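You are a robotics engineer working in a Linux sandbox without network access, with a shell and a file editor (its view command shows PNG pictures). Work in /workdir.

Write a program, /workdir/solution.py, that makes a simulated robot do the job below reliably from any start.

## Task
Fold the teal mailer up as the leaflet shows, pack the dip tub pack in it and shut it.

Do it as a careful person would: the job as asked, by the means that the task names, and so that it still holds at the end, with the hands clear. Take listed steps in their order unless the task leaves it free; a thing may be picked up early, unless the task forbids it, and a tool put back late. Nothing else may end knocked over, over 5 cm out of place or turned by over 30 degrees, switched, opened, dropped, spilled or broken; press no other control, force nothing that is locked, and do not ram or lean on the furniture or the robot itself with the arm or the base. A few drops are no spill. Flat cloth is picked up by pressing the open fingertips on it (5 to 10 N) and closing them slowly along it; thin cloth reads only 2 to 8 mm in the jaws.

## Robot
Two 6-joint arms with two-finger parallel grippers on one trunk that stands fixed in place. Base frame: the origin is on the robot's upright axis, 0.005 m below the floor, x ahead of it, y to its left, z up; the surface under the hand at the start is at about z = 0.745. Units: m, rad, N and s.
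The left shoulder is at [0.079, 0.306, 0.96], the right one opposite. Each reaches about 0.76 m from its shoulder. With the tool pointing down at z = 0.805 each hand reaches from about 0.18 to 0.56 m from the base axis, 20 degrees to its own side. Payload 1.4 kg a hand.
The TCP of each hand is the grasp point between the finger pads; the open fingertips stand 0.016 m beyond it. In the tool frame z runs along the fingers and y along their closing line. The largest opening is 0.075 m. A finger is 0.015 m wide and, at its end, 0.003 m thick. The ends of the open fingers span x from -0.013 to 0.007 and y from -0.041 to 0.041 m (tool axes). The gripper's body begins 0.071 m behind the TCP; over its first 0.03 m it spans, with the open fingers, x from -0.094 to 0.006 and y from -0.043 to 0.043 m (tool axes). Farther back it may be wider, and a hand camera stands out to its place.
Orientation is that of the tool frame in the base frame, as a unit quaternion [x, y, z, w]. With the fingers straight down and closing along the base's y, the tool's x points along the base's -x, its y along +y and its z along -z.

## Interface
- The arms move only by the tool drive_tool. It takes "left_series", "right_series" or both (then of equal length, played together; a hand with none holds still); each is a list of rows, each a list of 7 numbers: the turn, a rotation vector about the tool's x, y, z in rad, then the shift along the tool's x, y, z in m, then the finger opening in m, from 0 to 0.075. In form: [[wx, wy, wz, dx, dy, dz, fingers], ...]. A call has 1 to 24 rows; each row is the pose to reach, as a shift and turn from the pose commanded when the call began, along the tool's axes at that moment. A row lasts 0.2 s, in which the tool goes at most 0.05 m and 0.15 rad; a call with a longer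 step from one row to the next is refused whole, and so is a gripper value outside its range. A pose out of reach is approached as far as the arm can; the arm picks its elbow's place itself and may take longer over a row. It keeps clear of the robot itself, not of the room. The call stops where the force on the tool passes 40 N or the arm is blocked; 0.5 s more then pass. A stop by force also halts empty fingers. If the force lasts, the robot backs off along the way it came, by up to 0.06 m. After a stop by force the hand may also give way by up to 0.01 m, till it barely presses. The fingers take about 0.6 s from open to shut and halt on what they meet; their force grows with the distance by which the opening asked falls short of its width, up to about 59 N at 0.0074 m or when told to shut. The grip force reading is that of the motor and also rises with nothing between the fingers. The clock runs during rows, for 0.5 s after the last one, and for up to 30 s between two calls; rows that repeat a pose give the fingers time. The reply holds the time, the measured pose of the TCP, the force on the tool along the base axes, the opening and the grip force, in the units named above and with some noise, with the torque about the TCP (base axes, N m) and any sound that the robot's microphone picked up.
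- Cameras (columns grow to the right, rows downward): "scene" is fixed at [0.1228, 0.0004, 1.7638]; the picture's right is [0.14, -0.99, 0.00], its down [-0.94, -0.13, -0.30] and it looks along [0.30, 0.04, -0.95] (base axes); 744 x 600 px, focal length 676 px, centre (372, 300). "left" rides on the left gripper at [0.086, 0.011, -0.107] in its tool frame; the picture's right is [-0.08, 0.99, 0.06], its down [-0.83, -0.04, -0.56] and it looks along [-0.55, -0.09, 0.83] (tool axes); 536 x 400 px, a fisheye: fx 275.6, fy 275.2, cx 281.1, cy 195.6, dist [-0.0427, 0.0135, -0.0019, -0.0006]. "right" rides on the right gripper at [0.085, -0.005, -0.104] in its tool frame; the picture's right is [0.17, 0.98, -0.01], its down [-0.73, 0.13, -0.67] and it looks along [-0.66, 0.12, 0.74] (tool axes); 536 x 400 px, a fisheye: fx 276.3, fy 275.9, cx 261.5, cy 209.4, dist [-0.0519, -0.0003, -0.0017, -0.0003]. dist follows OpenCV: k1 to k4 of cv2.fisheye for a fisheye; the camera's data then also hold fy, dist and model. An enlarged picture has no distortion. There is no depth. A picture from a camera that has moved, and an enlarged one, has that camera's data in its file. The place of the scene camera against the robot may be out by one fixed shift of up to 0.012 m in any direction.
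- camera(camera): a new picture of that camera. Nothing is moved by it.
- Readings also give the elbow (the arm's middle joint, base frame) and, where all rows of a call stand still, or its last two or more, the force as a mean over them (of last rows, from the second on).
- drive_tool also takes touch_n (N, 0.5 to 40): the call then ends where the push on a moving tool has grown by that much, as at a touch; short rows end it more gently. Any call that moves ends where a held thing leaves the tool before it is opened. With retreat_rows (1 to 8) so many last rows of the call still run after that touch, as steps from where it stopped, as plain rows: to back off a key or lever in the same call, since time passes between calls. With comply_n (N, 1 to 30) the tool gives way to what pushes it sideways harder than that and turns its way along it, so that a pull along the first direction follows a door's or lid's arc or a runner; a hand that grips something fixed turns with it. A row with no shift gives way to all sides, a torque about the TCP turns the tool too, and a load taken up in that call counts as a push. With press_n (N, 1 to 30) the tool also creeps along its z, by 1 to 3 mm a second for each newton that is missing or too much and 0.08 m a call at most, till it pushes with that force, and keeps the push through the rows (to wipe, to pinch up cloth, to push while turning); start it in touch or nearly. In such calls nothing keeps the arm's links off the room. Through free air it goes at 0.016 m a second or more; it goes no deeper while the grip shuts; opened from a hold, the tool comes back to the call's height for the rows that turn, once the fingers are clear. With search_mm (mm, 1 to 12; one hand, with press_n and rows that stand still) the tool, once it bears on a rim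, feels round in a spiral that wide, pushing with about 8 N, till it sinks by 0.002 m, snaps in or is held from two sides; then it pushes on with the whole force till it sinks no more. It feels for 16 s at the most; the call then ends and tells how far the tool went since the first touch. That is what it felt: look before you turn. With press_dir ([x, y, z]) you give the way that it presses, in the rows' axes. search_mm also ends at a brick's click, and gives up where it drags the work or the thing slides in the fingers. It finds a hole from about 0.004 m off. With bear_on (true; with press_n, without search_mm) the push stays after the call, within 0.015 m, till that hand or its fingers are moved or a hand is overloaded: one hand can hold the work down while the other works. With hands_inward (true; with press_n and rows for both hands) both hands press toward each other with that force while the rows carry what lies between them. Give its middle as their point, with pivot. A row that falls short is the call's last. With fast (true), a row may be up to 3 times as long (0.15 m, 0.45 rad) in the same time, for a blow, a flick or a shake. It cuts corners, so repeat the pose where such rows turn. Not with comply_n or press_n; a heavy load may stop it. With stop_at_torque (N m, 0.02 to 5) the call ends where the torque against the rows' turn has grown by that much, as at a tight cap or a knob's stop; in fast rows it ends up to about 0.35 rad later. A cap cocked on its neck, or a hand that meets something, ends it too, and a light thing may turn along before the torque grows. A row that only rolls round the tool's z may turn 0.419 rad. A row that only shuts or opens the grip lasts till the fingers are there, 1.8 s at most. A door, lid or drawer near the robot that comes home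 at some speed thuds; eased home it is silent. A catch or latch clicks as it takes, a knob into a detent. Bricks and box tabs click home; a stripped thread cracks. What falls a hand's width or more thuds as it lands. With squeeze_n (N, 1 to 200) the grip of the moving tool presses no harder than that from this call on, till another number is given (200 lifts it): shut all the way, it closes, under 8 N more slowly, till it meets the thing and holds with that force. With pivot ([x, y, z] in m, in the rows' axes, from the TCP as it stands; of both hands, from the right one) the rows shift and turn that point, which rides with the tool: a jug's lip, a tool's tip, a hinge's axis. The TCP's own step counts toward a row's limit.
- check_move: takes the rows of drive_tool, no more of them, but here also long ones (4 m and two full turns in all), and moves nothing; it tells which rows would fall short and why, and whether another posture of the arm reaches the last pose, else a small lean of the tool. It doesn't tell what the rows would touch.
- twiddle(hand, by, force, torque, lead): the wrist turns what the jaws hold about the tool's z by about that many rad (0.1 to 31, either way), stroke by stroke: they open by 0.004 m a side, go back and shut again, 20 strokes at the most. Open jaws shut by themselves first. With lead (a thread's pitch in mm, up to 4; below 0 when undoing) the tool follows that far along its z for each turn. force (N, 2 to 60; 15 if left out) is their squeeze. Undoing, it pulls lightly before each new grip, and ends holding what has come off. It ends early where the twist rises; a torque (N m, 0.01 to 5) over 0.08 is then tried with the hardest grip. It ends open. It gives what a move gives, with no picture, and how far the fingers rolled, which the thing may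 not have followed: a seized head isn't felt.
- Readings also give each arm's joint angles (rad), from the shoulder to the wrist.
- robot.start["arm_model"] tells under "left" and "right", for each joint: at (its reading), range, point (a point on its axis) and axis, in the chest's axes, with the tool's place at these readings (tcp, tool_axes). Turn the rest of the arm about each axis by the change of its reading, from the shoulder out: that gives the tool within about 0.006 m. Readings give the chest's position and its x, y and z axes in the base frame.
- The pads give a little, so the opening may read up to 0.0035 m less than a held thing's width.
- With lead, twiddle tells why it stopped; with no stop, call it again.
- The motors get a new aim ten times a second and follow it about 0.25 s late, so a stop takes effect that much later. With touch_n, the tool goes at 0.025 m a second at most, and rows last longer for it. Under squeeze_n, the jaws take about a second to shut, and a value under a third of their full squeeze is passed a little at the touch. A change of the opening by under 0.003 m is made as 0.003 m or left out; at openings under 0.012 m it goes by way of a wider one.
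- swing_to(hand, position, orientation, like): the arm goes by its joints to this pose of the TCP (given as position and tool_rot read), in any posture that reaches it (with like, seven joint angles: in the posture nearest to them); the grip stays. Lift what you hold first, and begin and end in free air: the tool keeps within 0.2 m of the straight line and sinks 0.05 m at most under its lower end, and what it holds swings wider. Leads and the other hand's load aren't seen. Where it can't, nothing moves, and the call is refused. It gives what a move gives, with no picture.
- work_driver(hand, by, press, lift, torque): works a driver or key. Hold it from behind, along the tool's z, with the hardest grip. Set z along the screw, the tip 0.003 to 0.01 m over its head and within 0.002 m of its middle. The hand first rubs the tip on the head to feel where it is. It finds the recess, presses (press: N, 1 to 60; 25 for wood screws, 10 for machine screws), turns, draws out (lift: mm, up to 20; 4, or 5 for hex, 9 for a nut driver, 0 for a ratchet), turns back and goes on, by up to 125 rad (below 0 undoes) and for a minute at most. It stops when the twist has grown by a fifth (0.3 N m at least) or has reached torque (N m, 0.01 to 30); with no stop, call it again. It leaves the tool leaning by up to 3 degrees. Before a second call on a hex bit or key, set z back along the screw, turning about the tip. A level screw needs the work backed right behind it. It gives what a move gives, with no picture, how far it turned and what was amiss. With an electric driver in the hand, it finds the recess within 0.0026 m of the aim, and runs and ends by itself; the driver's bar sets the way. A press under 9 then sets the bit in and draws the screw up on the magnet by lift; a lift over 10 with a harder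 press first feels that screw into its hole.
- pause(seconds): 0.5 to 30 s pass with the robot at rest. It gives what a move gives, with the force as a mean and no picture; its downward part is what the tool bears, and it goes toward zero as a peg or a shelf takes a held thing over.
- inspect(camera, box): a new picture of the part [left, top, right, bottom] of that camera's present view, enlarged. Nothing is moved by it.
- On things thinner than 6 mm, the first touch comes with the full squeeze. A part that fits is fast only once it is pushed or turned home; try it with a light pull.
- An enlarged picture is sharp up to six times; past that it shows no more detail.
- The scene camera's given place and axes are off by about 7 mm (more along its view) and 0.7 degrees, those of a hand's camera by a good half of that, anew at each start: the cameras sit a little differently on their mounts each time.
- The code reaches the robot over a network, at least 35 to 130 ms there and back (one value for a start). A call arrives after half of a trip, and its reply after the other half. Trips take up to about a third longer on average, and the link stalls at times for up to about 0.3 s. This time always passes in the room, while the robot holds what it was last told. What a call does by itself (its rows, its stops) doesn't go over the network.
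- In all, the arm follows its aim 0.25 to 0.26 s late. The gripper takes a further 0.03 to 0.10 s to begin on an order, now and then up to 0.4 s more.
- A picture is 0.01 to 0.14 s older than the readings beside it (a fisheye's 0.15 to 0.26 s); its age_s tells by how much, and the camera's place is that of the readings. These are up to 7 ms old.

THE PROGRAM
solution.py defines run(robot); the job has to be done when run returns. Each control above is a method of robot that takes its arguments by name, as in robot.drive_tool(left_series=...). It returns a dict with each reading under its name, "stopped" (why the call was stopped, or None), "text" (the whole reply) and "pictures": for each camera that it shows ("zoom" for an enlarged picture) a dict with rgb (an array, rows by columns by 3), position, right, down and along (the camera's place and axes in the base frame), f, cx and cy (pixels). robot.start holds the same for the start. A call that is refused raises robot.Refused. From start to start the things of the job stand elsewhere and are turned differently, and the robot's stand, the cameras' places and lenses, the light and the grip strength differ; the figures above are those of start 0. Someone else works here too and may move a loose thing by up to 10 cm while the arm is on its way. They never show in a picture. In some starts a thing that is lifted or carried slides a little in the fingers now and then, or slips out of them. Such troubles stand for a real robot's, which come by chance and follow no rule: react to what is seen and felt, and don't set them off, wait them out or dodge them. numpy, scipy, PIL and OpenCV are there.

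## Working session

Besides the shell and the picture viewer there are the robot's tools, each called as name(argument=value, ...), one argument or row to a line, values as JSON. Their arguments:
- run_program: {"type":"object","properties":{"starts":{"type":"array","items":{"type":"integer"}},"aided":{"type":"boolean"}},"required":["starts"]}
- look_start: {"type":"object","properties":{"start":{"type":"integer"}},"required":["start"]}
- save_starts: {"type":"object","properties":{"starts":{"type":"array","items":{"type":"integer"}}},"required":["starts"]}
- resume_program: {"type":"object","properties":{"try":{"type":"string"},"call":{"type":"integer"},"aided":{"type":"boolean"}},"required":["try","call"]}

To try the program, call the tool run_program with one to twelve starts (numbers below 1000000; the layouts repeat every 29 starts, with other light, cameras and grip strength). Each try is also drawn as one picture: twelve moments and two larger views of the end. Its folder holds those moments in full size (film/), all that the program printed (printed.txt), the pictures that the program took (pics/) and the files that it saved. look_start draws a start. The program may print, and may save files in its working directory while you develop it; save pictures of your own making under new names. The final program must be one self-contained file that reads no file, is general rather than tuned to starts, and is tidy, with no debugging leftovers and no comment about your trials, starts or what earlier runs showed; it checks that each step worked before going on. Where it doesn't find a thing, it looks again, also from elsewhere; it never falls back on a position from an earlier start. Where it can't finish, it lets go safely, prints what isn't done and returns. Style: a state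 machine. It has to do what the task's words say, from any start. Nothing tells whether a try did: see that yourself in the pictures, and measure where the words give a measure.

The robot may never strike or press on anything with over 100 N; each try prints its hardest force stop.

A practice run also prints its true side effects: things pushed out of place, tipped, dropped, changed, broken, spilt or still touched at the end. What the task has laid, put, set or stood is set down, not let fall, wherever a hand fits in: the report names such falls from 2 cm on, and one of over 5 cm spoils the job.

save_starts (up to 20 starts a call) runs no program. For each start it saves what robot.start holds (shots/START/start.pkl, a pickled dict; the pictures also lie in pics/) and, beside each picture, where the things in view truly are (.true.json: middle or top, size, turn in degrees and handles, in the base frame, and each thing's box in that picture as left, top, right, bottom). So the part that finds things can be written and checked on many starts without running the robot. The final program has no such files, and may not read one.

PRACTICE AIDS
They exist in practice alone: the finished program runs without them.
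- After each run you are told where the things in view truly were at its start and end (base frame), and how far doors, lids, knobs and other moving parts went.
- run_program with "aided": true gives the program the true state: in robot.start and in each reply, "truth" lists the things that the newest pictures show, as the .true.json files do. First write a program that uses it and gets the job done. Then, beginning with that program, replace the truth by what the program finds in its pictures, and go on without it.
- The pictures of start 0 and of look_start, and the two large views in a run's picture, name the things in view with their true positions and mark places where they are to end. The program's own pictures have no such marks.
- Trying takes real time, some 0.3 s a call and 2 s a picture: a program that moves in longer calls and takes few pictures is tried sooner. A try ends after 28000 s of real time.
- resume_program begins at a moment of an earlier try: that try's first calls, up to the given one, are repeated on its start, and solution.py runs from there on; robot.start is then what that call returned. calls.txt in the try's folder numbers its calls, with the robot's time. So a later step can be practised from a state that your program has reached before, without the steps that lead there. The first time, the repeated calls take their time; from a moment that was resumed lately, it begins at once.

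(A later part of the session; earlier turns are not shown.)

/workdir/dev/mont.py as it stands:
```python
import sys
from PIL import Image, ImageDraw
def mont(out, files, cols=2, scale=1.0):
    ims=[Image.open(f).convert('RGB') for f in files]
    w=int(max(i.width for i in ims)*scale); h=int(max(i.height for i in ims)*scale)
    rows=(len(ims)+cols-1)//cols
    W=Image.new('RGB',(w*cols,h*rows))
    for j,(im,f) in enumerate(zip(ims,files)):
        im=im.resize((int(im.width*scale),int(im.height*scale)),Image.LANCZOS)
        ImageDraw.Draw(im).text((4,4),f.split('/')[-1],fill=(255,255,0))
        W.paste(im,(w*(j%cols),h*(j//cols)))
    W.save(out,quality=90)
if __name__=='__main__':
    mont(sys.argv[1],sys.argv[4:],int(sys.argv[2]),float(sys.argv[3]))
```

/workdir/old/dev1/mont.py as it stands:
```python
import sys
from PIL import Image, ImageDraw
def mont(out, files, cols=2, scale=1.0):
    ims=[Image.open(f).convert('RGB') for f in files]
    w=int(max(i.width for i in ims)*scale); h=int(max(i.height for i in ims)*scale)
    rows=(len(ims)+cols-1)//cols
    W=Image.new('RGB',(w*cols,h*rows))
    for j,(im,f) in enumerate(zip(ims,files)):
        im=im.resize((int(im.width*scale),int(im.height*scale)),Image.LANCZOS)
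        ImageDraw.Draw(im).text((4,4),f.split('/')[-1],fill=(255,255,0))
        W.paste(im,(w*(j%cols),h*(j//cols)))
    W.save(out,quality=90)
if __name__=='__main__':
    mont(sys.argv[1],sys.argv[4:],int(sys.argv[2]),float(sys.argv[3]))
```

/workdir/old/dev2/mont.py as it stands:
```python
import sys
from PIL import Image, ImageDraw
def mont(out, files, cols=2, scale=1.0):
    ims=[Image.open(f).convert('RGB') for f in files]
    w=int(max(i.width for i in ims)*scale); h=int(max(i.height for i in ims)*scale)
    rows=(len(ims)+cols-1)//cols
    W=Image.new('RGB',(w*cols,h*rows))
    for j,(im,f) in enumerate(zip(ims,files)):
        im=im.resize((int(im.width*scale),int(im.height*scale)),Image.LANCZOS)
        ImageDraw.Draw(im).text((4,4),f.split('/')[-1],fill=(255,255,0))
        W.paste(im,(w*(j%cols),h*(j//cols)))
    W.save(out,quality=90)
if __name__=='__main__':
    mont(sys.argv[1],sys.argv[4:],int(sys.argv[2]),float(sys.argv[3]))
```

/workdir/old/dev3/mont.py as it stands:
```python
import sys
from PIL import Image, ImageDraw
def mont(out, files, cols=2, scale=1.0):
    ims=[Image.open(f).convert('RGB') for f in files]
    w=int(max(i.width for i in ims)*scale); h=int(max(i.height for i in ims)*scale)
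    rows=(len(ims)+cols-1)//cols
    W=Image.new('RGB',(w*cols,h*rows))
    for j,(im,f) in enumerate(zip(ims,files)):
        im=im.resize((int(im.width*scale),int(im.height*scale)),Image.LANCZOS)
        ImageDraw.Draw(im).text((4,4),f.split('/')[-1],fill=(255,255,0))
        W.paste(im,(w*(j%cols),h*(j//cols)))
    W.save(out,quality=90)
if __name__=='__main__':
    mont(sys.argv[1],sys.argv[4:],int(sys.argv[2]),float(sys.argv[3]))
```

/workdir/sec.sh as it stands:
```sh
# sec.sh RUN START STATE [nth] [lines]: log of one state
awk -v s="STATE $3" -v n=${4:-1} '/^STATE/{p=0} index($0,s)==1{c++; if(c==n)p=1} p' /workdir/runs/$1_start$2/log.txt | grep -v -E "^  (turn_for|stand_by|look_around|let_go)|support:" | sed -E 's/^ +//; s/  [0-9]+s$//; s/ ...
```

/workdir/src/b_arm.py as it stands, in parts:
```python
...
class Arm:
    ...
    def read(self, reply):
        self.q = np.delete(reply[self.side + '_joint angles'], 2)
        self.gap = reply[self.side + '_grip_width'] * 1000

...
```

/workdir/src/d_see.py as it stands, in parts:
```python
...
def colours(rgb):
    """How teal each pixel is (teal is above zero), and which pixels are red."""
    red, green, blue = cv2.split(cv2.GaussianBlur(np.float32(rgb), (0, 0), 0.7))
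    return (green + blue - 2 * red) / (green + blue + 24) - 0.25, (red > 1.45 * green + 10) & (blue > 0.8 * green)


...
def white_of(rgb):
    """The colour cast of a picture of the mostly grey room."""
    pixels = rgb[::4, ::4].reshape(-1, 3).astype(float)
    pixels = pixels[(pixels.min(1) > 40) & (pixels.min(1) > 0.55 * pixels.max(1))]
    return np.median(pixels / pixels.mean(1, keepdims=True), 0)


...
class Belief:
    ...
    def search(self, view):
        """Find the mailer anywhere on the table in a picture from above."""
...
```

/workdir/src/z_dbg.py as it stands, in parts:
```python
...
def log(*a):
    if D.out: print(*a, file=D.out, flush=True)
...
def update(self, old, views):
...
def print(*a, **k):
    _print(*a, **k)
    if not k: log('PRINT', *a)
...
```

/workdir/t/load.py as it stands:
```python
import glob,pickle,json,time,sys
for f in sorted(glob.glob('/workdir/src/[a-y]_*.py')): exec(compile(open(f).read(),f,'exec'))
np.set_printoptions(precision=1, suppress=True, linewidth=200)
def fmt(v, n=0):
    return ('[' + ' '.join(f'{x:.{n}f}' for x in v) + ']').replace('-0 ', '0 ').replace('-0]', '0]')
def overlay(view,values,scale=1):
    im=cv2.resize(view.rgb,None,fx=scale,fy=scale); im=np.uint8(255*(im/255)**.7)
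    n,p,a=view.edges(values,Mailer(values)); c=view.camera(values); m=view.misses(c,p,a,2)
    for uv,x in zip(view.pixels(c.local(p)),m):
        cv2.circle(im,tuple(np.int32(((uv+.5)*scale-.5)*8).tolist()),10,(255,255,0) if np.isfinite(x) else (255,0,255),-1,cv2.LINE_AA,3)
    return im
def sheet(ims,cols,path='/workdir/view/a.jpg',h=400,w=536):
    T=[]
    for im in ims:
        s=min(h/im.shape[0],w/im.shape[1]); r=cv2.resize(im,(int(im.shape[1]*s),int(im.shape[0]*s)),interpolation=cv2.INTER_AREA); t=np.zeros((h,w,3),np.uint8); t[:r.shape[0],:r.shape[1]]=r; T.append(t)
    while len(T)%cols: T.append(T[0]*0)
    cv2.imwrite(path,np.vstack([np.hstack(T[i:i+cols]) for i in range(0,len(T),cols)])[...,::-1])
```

```bash
cd /workdir && python3 t/rolls.py 088 | cut -c1-190; cat t/rolls.py; python3 dev/mont.py view/a.jpg 1 1 runs/091_start17/pics/063_right.png
```

```text
088/10 l F89/89 B90/90 F89/89 B78/79 F89/89 B86/87 F89/89 B87/87 | 60,11 [-4 2 -6]| 98,29 [0 1 -5]| 98,58 ppppCCp
088/10 r F89/90 B89/87 | 58,11 [-4 2 -6]| 99,28 [0 1 -5]| 99,54 pCCp
088/12 l F89/89 B88/88 F88/90 B88/88 | 61,11 [-3 2 -5]| 99,30 [1 1 -3]| 99,59 ppppp FAIL
088/12 l F90/90 B83/83 F90/90 B88/88 F88/90 B88/88 CC FAIL
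088/12 l F90/90 B88/88 F90/90 B87/88 F89/90 B88/88  FAIL
088/22 l F89/90 B89/88 F88/90 B89/88 | 64,10 [-4 2 -5]| 99,29 [1 0 -3]| 99,58 ppppCCp
088/22 r F89/90 B89/88 | 52,11 [-3 2 -5]| 99,27 [1 1 -4]| 99,54 pCCp
088/4 l F89/90 B88/88 F89/90 B88/88 | 65,10 [-3 2 -4]| 99,31 [1 1 -4]| 99,56 ppppCCp
088/4 r F89/90 B89/89 | 54,11 [-3 2 -5]| 100,26 [1 1 -5]| 100,55 pCCp
088/8 l F89/89 B89/89 F88/89 B88/88 | 63,11 [-3 2 -4]| 99,31 [1 0 -3]| 99,59 ppppCCp
088/8 r F89/90 B89/89 | 58,11 [-3 2 -4]| 100,31 [1 1 -4]| 100,55 pCCp
089/12 l F90/90 B89/89 F87/90 B90/90 pppCCp
089/12 r F89/90 B89/90 ppppCCp
089/2 l F89/90 B88/88 F87/90 B88/88 ppppCCp
089/2 r F89/90 B89/88 ppppCCp
089/20 l F89/89 B86/87 F89/90 B86/87 ppppCCp
089/20 r F89/90 B89/87 ppppCCp
089/21 l F89/90 B87/88 F89/90 B87/88 ppppCCp
089/21 r F89/90 B89/88 ppppCCp
089/3 l F89/90 B89/90 F87/89 B89/90 pppCCp
089/3 r F89/90 B89/91 ppppCCp
089/5 l F89/89 B88/89 F89/90 B89/89 ppppCCp
089/5 r F89/90 B89/89 ppppCCp
089/6 l F89/90 B88/88 F89/90 B88/88 pppCCp
089/6 r F90/91 B89/88 pppCCp
089/7 l F88/89 B90/90 F88/89 B86/87 F89/90 B87/87 ppppCCp
089/7 r F89/90 B89/87 ppppCCp
091/13 l F89/90 B90/90 F89/90 B89/90 ppppCCp
091/13 r F89/90 B90/90 ppppCCp
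091/14 l F89/90 B87/89 F88/90 B87/88 ppppCCp
091/14 r F89/89 B90/88 pppCCp
091/15 l F88/89 B88/88 F88/90 B88/88 ppppCCp
091/15 r F89/90 B90/89 pppCCp
091/16 l F89/90 B89/90 F88/90 B89/90 pppCCp
091/16 r F89/91 B90/91 pppCCp
091/18 l F89/90 B88/88 F89/90 B88/88 pppCCp
091/18 r F89/90 B90/89 pppCCp
091/19 l F89/90 B90/90 F90/90 B78/79 F89/90 B87/87 F89/90 B87/87 pppCCp
091/19 r F89/88 B90/87 pppCCp
091/2 l F89/89 B87/87 F88/90 B87/87 pppCCp
091/2 r F89/90 B90/87 pppCCp
091/20 l F89/89 B86/86 F87/89 B85/86 ppppCCp
091/20 r F89/89 B90/87 ppppCCp
091/21 l F89/90 B88/89 F89/90 B88/89 pppCCp
091/21 r F89/90 B90/89 pppCCp
091/3 l F89/90 B86/87 F88/90 B86/87 pppCCp
091/3 r F90/90 B90/88 ppppp| 45,111 [0 1 -1]| 57,122 [1 -1 2]pppppp| 46,111 ppppppp FAIL
091/3 r F90/90 B90/88 pppppp| 46,110 [0 0 0]| 57,122 [1 -1 2]ppppppp| 46,109 ppppppp FAIL
091/3 r F89/90 B90/88 pppppp| 34,76 [0 0 -1]| 34,76 [0 -2 2]ppppp| 32,72 ppppppp FAIL
091/3 r F89/89 B90/87 pppppp| 29,67 [0 1 -1]| 29,67 [1 -1 3]ppppppp| 29,67 ppppppp FAIL
091/9 l F89/89 B88/90 F88/90 B89/90 ppppCCp
091/9 r F89/90 B90/90 ppppCCp
import glob,re,sys
for f in sorted(glob.glob('runs/*/log.txt')):
    if int(f[5:8])<int(sys.argv[1]): continue
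    T={}; out=None; n=0
    for l in open(f):
        T.update({k:int(v) for k,v in re.findall(r'(\w+)=(-?\d+)',l)})
        m=re.search(r'F:(\d+)/(\d+) B:(\d+)/(\d+)',l)
        if l.startswith('STATE'):
            if out: print(out)
            out=f'{f[5:8]}/{f[14:-8]} {l.split()[1][10]} ' if 'roll_side' in l else None; S=l.split()[1][10:11].upper(); n=0
        elif out:
            if m and ('comb' in l or 'roll_side' in l) and int(m[4])>78: out+=f'F{m[1]}/{m[2]} B{m[3]}/{m[4]} '
            if l.startswith('  roll_side') and n<5:
                n+=1
                if n>2: out+=f"| {T.get(S+'t')},{T.get(S+'i')} "+re.search(r'F(\[.*?\])',l)[1]*(n<5)
            if 'press_tabs' in l: out+='p'
            if 'HEARD' in l: out+='C'*l.count('click')
            if 'FAILED' in l: out+=' FAIL'
    if out: print(out)
```

View /workdir/view/a.jpg

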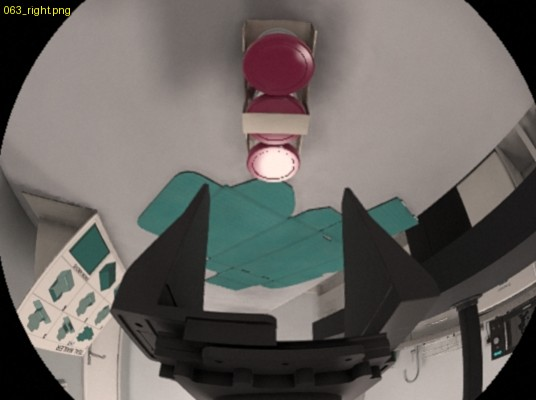

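```bash
cd /workdir && cat > t/rolls.py <<'E'
import glob,re,sys
for f in sorted(glob.glob('runs/*/log.txt')):
    if int(f[5:8])<int(sys.argv[1]): continue
    T={}; out=None; line=f'{f[5:8]}/{f[14:-8]}'; top={}
    for l in open(f):
        T.update({k:int(v) for k,v in re.findall(r'(\w+)=(-?\d+)',l)})
        for k in T: top[k]=max(top.get(k,0),T[k])
        if l.startswith('STATE'):
            if out: line+=out
            S=l.split()[1][10:11].upper(); out=f"  {S} max{top.get(S+'t',0)},{top.get(S+'i',0)} " if 'roll_side' in l else None
        elif out:
            if l.startswith('  curl_strip'): out+=f"|{T.get(S+'t',0)},{T.get(S+'i',0)}"
            if 'HEARD' in l: out+='C'*l.count('click')
            if 'FAILED' in l: out+=' FAIL'
    print((line+(out or ''))[:170])
E
python3 t/rolls.py 089; grep -E "R[ti]=|STATE (fold_back|raise_strip_r|roll_side_r)" runs/091_start3/log.txt | head -12 | cut -c1-130
```

```text
089/12  L max8,7 |1,1|4,1|58,11|99,30|99,55CC  R max11,11 |1,1|4,1|61,11|100,31|100,57CC
089/2  L max8,7 |1,1|4,1|57,11|99,27|99,56CC  R max9,9 |1,1|4,3|58,11|99,27|99,54CC
089/20  L max8,7 |1,1|4,3|54,10|99,28|99,58CC  R max10,11 |1,1|4,1|58,11|99,31|99,56CC
089/21  L max8,7 |1,1|4,3|63,10|99,30|99,55CC  R max10,11 |1,1|4,1|58,11|100,27|100,53CC
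089/3  L max8,8 |1,1|4,3|61,11|99,26|99,55CC  R max11,12 |1,1|4,3|59,11|99,28|99,54CC
089/5  L max8,7 |1,1|4,3|58,11|99,39|99,56CC  R max11,12 |1,1|4,1|58,11|99,39|99,56CC
089/6  L max8,7 |1,1|4,1|60,11|99,30|99,59CC  R max10,10 |1,1|4,1|58,12|99,29|99,54CC
089/7  L max8,7 |1,1|4,1|65,11|98,38|98,57CC  R max11,12 |1,1|4,3|59,11|100,26|100,54CC
090/6
091/13  L max8,7 |1,1|4,3|54,11|99,30|99,54CC  R max9,10 |1,1|4,1|63,11|99,28|99,54CC
091/14  L max8,7 |1,1|4,3|59,11|99,31|99,55CC  R max11,12 |1,1|4,1|58,12|100,27|100,54CC
091/15  L max8,7 |1,1|4,3|57,11|99,29|99,58CC  R max10,11 |1,1|4,1|57,12|99,30|99,55CC
091/16  L max8,7 |1,1|4,3|60,11|99,29|99,56CC  R max10,10 |1,1|4,3|58,12|100,24|100,55CC
091/17
091/18  L max8,7 |1,1|4,3|56,12|99,30|99,55CC  R max10,11 |1,1|4,3|60,12|100,30|100,57CC
091/19  L max8,7 |1,1|4,1|57,11|99,29|99,56CC  R max10,11 |1,1|4,1|61,12|99,29|99,56CC
091/2  L max8,7 |1,1|4,1|59,11|99,29|99,55CC  R max9,10 |1,1|4,3|58,12|99,28|99,54CC
091/20  L max8,7 |1,1|4,1|58,11|97,32|97,57CC  R max10,11 |1,1|4,1|61,11|99,31|99,56CC
091/21  L max8,7 |1,1|4,1|62,10|98,40|98,57CC  R max10,11 |1,1|4,3|56,11|100,25|100,52CC
091/3  L max8,7 |1,1|4,3|58,12|99,31|99,54CC  R max11,37 |2,5|6,19|19,60|16,125|16,138 FAIL  R max60,138 |35,80|35,80|44,106|47,114 FAIL  R max60,138 |35,78|40,81 FAIL  R
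091/9  L max8,7 |1,1|4,1|62,11|99,32|99,57CC  R max12,13 |1,1|4,3|59,11|100,28|100,59CC
STATE fold_back call 104 t=159 real=176
  ease_strip:1081 r[232 -2 24] e[2 0 -2] F[-3 0 1] Ro=6 Rt=5 Ri=4 
  ease_strip:1083 r[245 -2 2] e[0 0 -3] F[0 0 0] Ro=0 Rt=1 Ri=1 
  pinch_strip:1096 r[204 -1 18] e[-2 0 3] F[0 0 -1] g2.2 Ro=2 Rt=11 Ri=12 
  hand_over:1119 r[264 18 267] e[-1 0 -2] F[1 0 1] g2.2 m[484 10 968 -100 55] B=3 lid=3 Rt=1 Ri=1 
  fold_front:1185 l[-129 22 118] e[0 10 11] F[0 -2 0] g2.2 m[420 -16 798 -88 56] F=-3 B=64 Rfe=30 Rt=-9 Ri=-55 
  fold_front:1186 l[-131 -19 24] e[-7 12 6] F[0 -1 -3] g2.2 m[394 -10 744 -91 3] F=74 Lo=2 Rfe=28 Rt=-2 Ri=-15 
  fold_front:1187 l[-128 -8 18] e[-6 13 1] F[1 0 -3] g2.2 m[398 -8 741 -90 2] F=108 Ro=-8 Ri=6 
  fold_front:1189 l[-123 -25 17] e[0 3 -1] F[0 0 -11] g2.2 m[388 2 738 -91 0] F=89 Ro=2 Rt=-4 Ri=-2 
STATE raise_strip_right call 242 t=351 real=556
  raise_strip:1238 l[50 -55 52] e[-1 5 -1] F[0 -1 0] g2.2 m[387 2 755 -90 17] F=72 Ri=-4 
  raise_strip:1240 l[51 -60 16] e[1 0 -2] F[0 0 -11] g2.2 m[387 5 737 -89 0] F=89 Ro=8 Rt=-2 Ri=7 
```

```bash
cd /workdir && sh sec.sh 091 3 fold_front | head -9; grep -A3 "STATE fold_front" runs/091_start3/log.txt | grep stand_by; for s in 20 21 2 9 14 15 16; do grep "fold_front:118[56]" runs/091_start$s/log.txt | cut -c19-135 | sed "s/^/$s /"; done;  sh sec.sh 091 18 fold_back 1 9
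```

```text
STATE fold_front call 180 t=268 real=366
82 l[72 17 191] e[-1 1 -1] F[0 0 1] g50.0 
83 l[50 31 129] e[0 1 0] F[0 0 -1] g50.0 
12 l[51 30 127] e[1 1 -1] F[0 0 1] g2.2 
85 l[-129 22 118] e[0 10 11] F[0 -2 0] g2.2 m[420 -16 798 -88 56] F=-3 B=64 Rfe=30 Rt=-9 Ri=-55 
86 l[-131 -19 24] e[-7 12 6] F[0 -1 -3] g2.2 m[394 -10 744 -91 3] F=74 Lo=2 Rfe=28 Rt=-2 Ri=-15 
87 l[-128 -8 18] e[-6 13 1] F[1 0 -3] g2.2 m[398 -8 741 -90 2] F=108 Ro=-8 Ri=6 
89 l[-123 -25 17] e[0 3 -1] F[0 0 -11] g2.2 m[388 2 738 -91 0] F=89 Ro=2 Rt=-4 Ri=-2 
LOOK17 ok 423/456 [445 -3 -91] d[0 -3 -1] F:88/89 B:64/64 Rfe:-2/26 Rt:-0/-4
  stand_by:933 r[302 38 130] e[-1 -2 0] F[1 1 1] g50.0 
20 l[-128 18 107] e[4 1 1] F[-1 2 -2] g2.2 m[429 -12 785 -91 52] B=68 Rfe=8 
20 l[-128 -17 22] e[0 9 4] F[0 -1 -2] g2.2 m[410 -7 744 -92 2] F=76 Lo=2 
21 l[-130 31 114] e[-1 1 2] F[0 0 0] g2.0 m[434 -15 787 -90 54] B=66 
21 l[-127 -7 22] e[-3 9 4] F[0 -1 -2] g2.0 m[416 -5 741 -91 1] F=76 
2 l[-131 18 109] e[-2 -2 2] F[0 3 -2] g2.1 m[416 -16 783 -90 55] B=69 
2 l[-128 -13 25] e[-3 11 7] F[0 -1 -3] g2.2 m[403 -7 740 -91 2] F=74 
9 l[-126 18 108] e[4 0 4] F[-2 3 -3] g1.9 m[426 -8 792 -89 55] B=67 Rfe=31 
9 l[-129 -17 23] e[-4 7 5] F[0 -1 -2] g2.3 m[407 -5 750 -91 3] F=76 Lo=2 Rfe=15 
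14 l[-111 29 104] e[7 2 2] F[-2 1 -2] g2.2 m[424 -12 790 -91 53] B=68 Lo=2 Rfe=5 
14 l[-112 -5 23] e[1 9 5] F[-1 -1 -3] g2.2 m[405 -7 751 -92 3] F=76 
15 l[-122 10 105] e[0 -2 2] F[0 2 -1] g2.2 m[401 -17 788 -91 55] B=68 Rfe=2 
15 l[-120 -19 23] e[-4 10 5] F[0 -1 -1] g2.2 m[390 -11 747 -91 3] F=74 
16 l[-64 44 113] e[-1 1 1] F[0 0 1] g2.2 m[406 -21 781 -92 55] F=0 B=68 
16 l[-65 7 21] e[-3 8 4] F[0 -1 -2] g2.2 m[389 -12 735 -92 2] F=75 
81 r[210 -1 26] e[0 0 1] F[-3 0 0] Ro=8 Rt=6 Ri=6 
83 r[218 -1 5] e[-5 0 1] F[1 0 1] Ro=0 Rt=0 Ri=0 
93 r[220 2 3] e[1 3 -3] F[1 0 2] g17.2 
94 r[205 2 3] e[5 2 2] F[-10 1 -6] g17.2 m[311 87 744 -91 0] 
95 r[197 5 3] e[11 6 -8] F[-10 0 -1] g17.2 m[312 95 744 -92 0] 
96 r[194 7 9] e[9 7 -5] F[-10 1 -2] m[313 97 744 -91 0] Rt=2 Ri=3 
12 r[194 6 8] e[10 7 -5] F[-10 0 -2] 
PRINT fold_back: the right hand has no strip
FAILED fold_back
```

```bash
cd /workdir && cat > t/ease.py <<'E'
import glob,re,sys
for f in sorted(glob.glob('runs/*/log.txt')):
    if int(f[5:8])<int(sys.argv[1]): continue
    T={}; out=''; n=m=0
    for l in open(f):
        T.update({k:int(v) for k,v in re.findall(r'(\w+)=(-?\d+)',l)}); A=''.join(str(T.get(k,0)) for k in ('Ro','Rt','Ri'))
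        if l.startswith('STATE'): n=m=0
        if l.startswith('  ease_strip'):
            n+=1
            if n>7: out+=' '+A+(re.search(r' e(\[.*?\])',l)[1] if n==9 else '')
        if l.startswith('  pinch_strip'):
            m+=1
            if m==2: out+=' F'+re.search(r' F\[(\S+)',l)[1]
    if out: print(f[6:8]+'/'+f[14:-8]+out,end=' ;')
E
python3 t/ease.py 087
```

```text
87/11 655 111[1 2 0] F-4 ;87/21 644 111[1 0 -2] F-3 ;87/3 655 111[1 1 -1] F-2 ;87/4 865 111[2 0 0] F-4 ;87/6 865 111[1 1 0] F-3 ;88/10 855 111[0 0 0] F-3 ;88/12 765 111[-1 0 -2] F-4 ;88/22 865 111[1 0 0] F-4 ;88/4 765 111[2 2 0] F-3 ;88/8 765 111[0 0 -2] F-2 ;89/12 765 111[1 0 -2] F-2 ;89/2 755 111[2 2 -2] F-2 ;89/20 654 111[1 1 -2] F-2 ;89/21 654 111[0 -1 -2] F-3 ;89/3 654 111[1 1 -1] F-3 ;89/5 755 111[0 1 -1] F-3 ;89/6 865 111[0 2 0] F-2 ;89/7 654 111[1 1 -1] F-3 ;91/13 855 111[1 2 -2] F-5 ;91/14 654 111[0 0 -1] F-2 ;91/15 765 111[1 1 -2] F-2 ;91/16 865 111[-1 -1 0] F-2 ;91/18 866 000[-5 0 1] F-10 865 111[0 0 -1] F-3 ;91/19 765 111[0 1 0] F-2 ;91/2 765 111[-1 0 -2] F-3 ;91/20 755 111[2 0 -2] F-2 ;91/21 654 111[-1 0 -1] F-3 ;91/3 654 011[0 0 -3] F-2 ;91/9 544 111[1 -1 -3] F-3 ;
```

```bash
cd /workdir && cat > t/glare.py <<'E'
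exec(open('/workdir/t/load.py').read())
s=pickle.load(open('shots/17/start.pkl','rb')); wh=white_of(s['pictures']['right']['rgb'])
im=cv2.imread('runs/091_start17/pics/063_right.png')[...,::-1]; f=im/wh
print(wh); print(f[140:186:3,273].round().astype(int).tolist()); print(f[122,273].round(),f[28,280].round(),f[100,380].round())
r=colours(f)[1]
c=lambda m: cv2.resize(np.uint8(m[10:200,220:340]),None,fx=2,fy=2,interpolation=0)
g=lambda m: np.dstack([m]*3)*255
cv2.imwrite('view/a.jpg',np.hstack([c(im[...,::-1]),c(g(r)),c(g(cv2.erode(np.uint8(r),np.ones((3,3)))))]))
E
python3 t/glare.py
```

```text
[1.1 1.  1. ]
[[137, 92, 104], [200, 166, 179], [114, 73, 83], [239, 220, 227], [241, 236, 236], [241, 239, 239], [240, 238, 239], [241, 239, 239], [241, 240, 240], [241, 239, 240], [241, 240, 241], [241, 240, 240], [239, 233, 234], [171, 153, 156], [120, 146, 144], [62, 115, 111]]
[157. 151. 143.] [102. 102. 100.] [154. 152. 153.]
```

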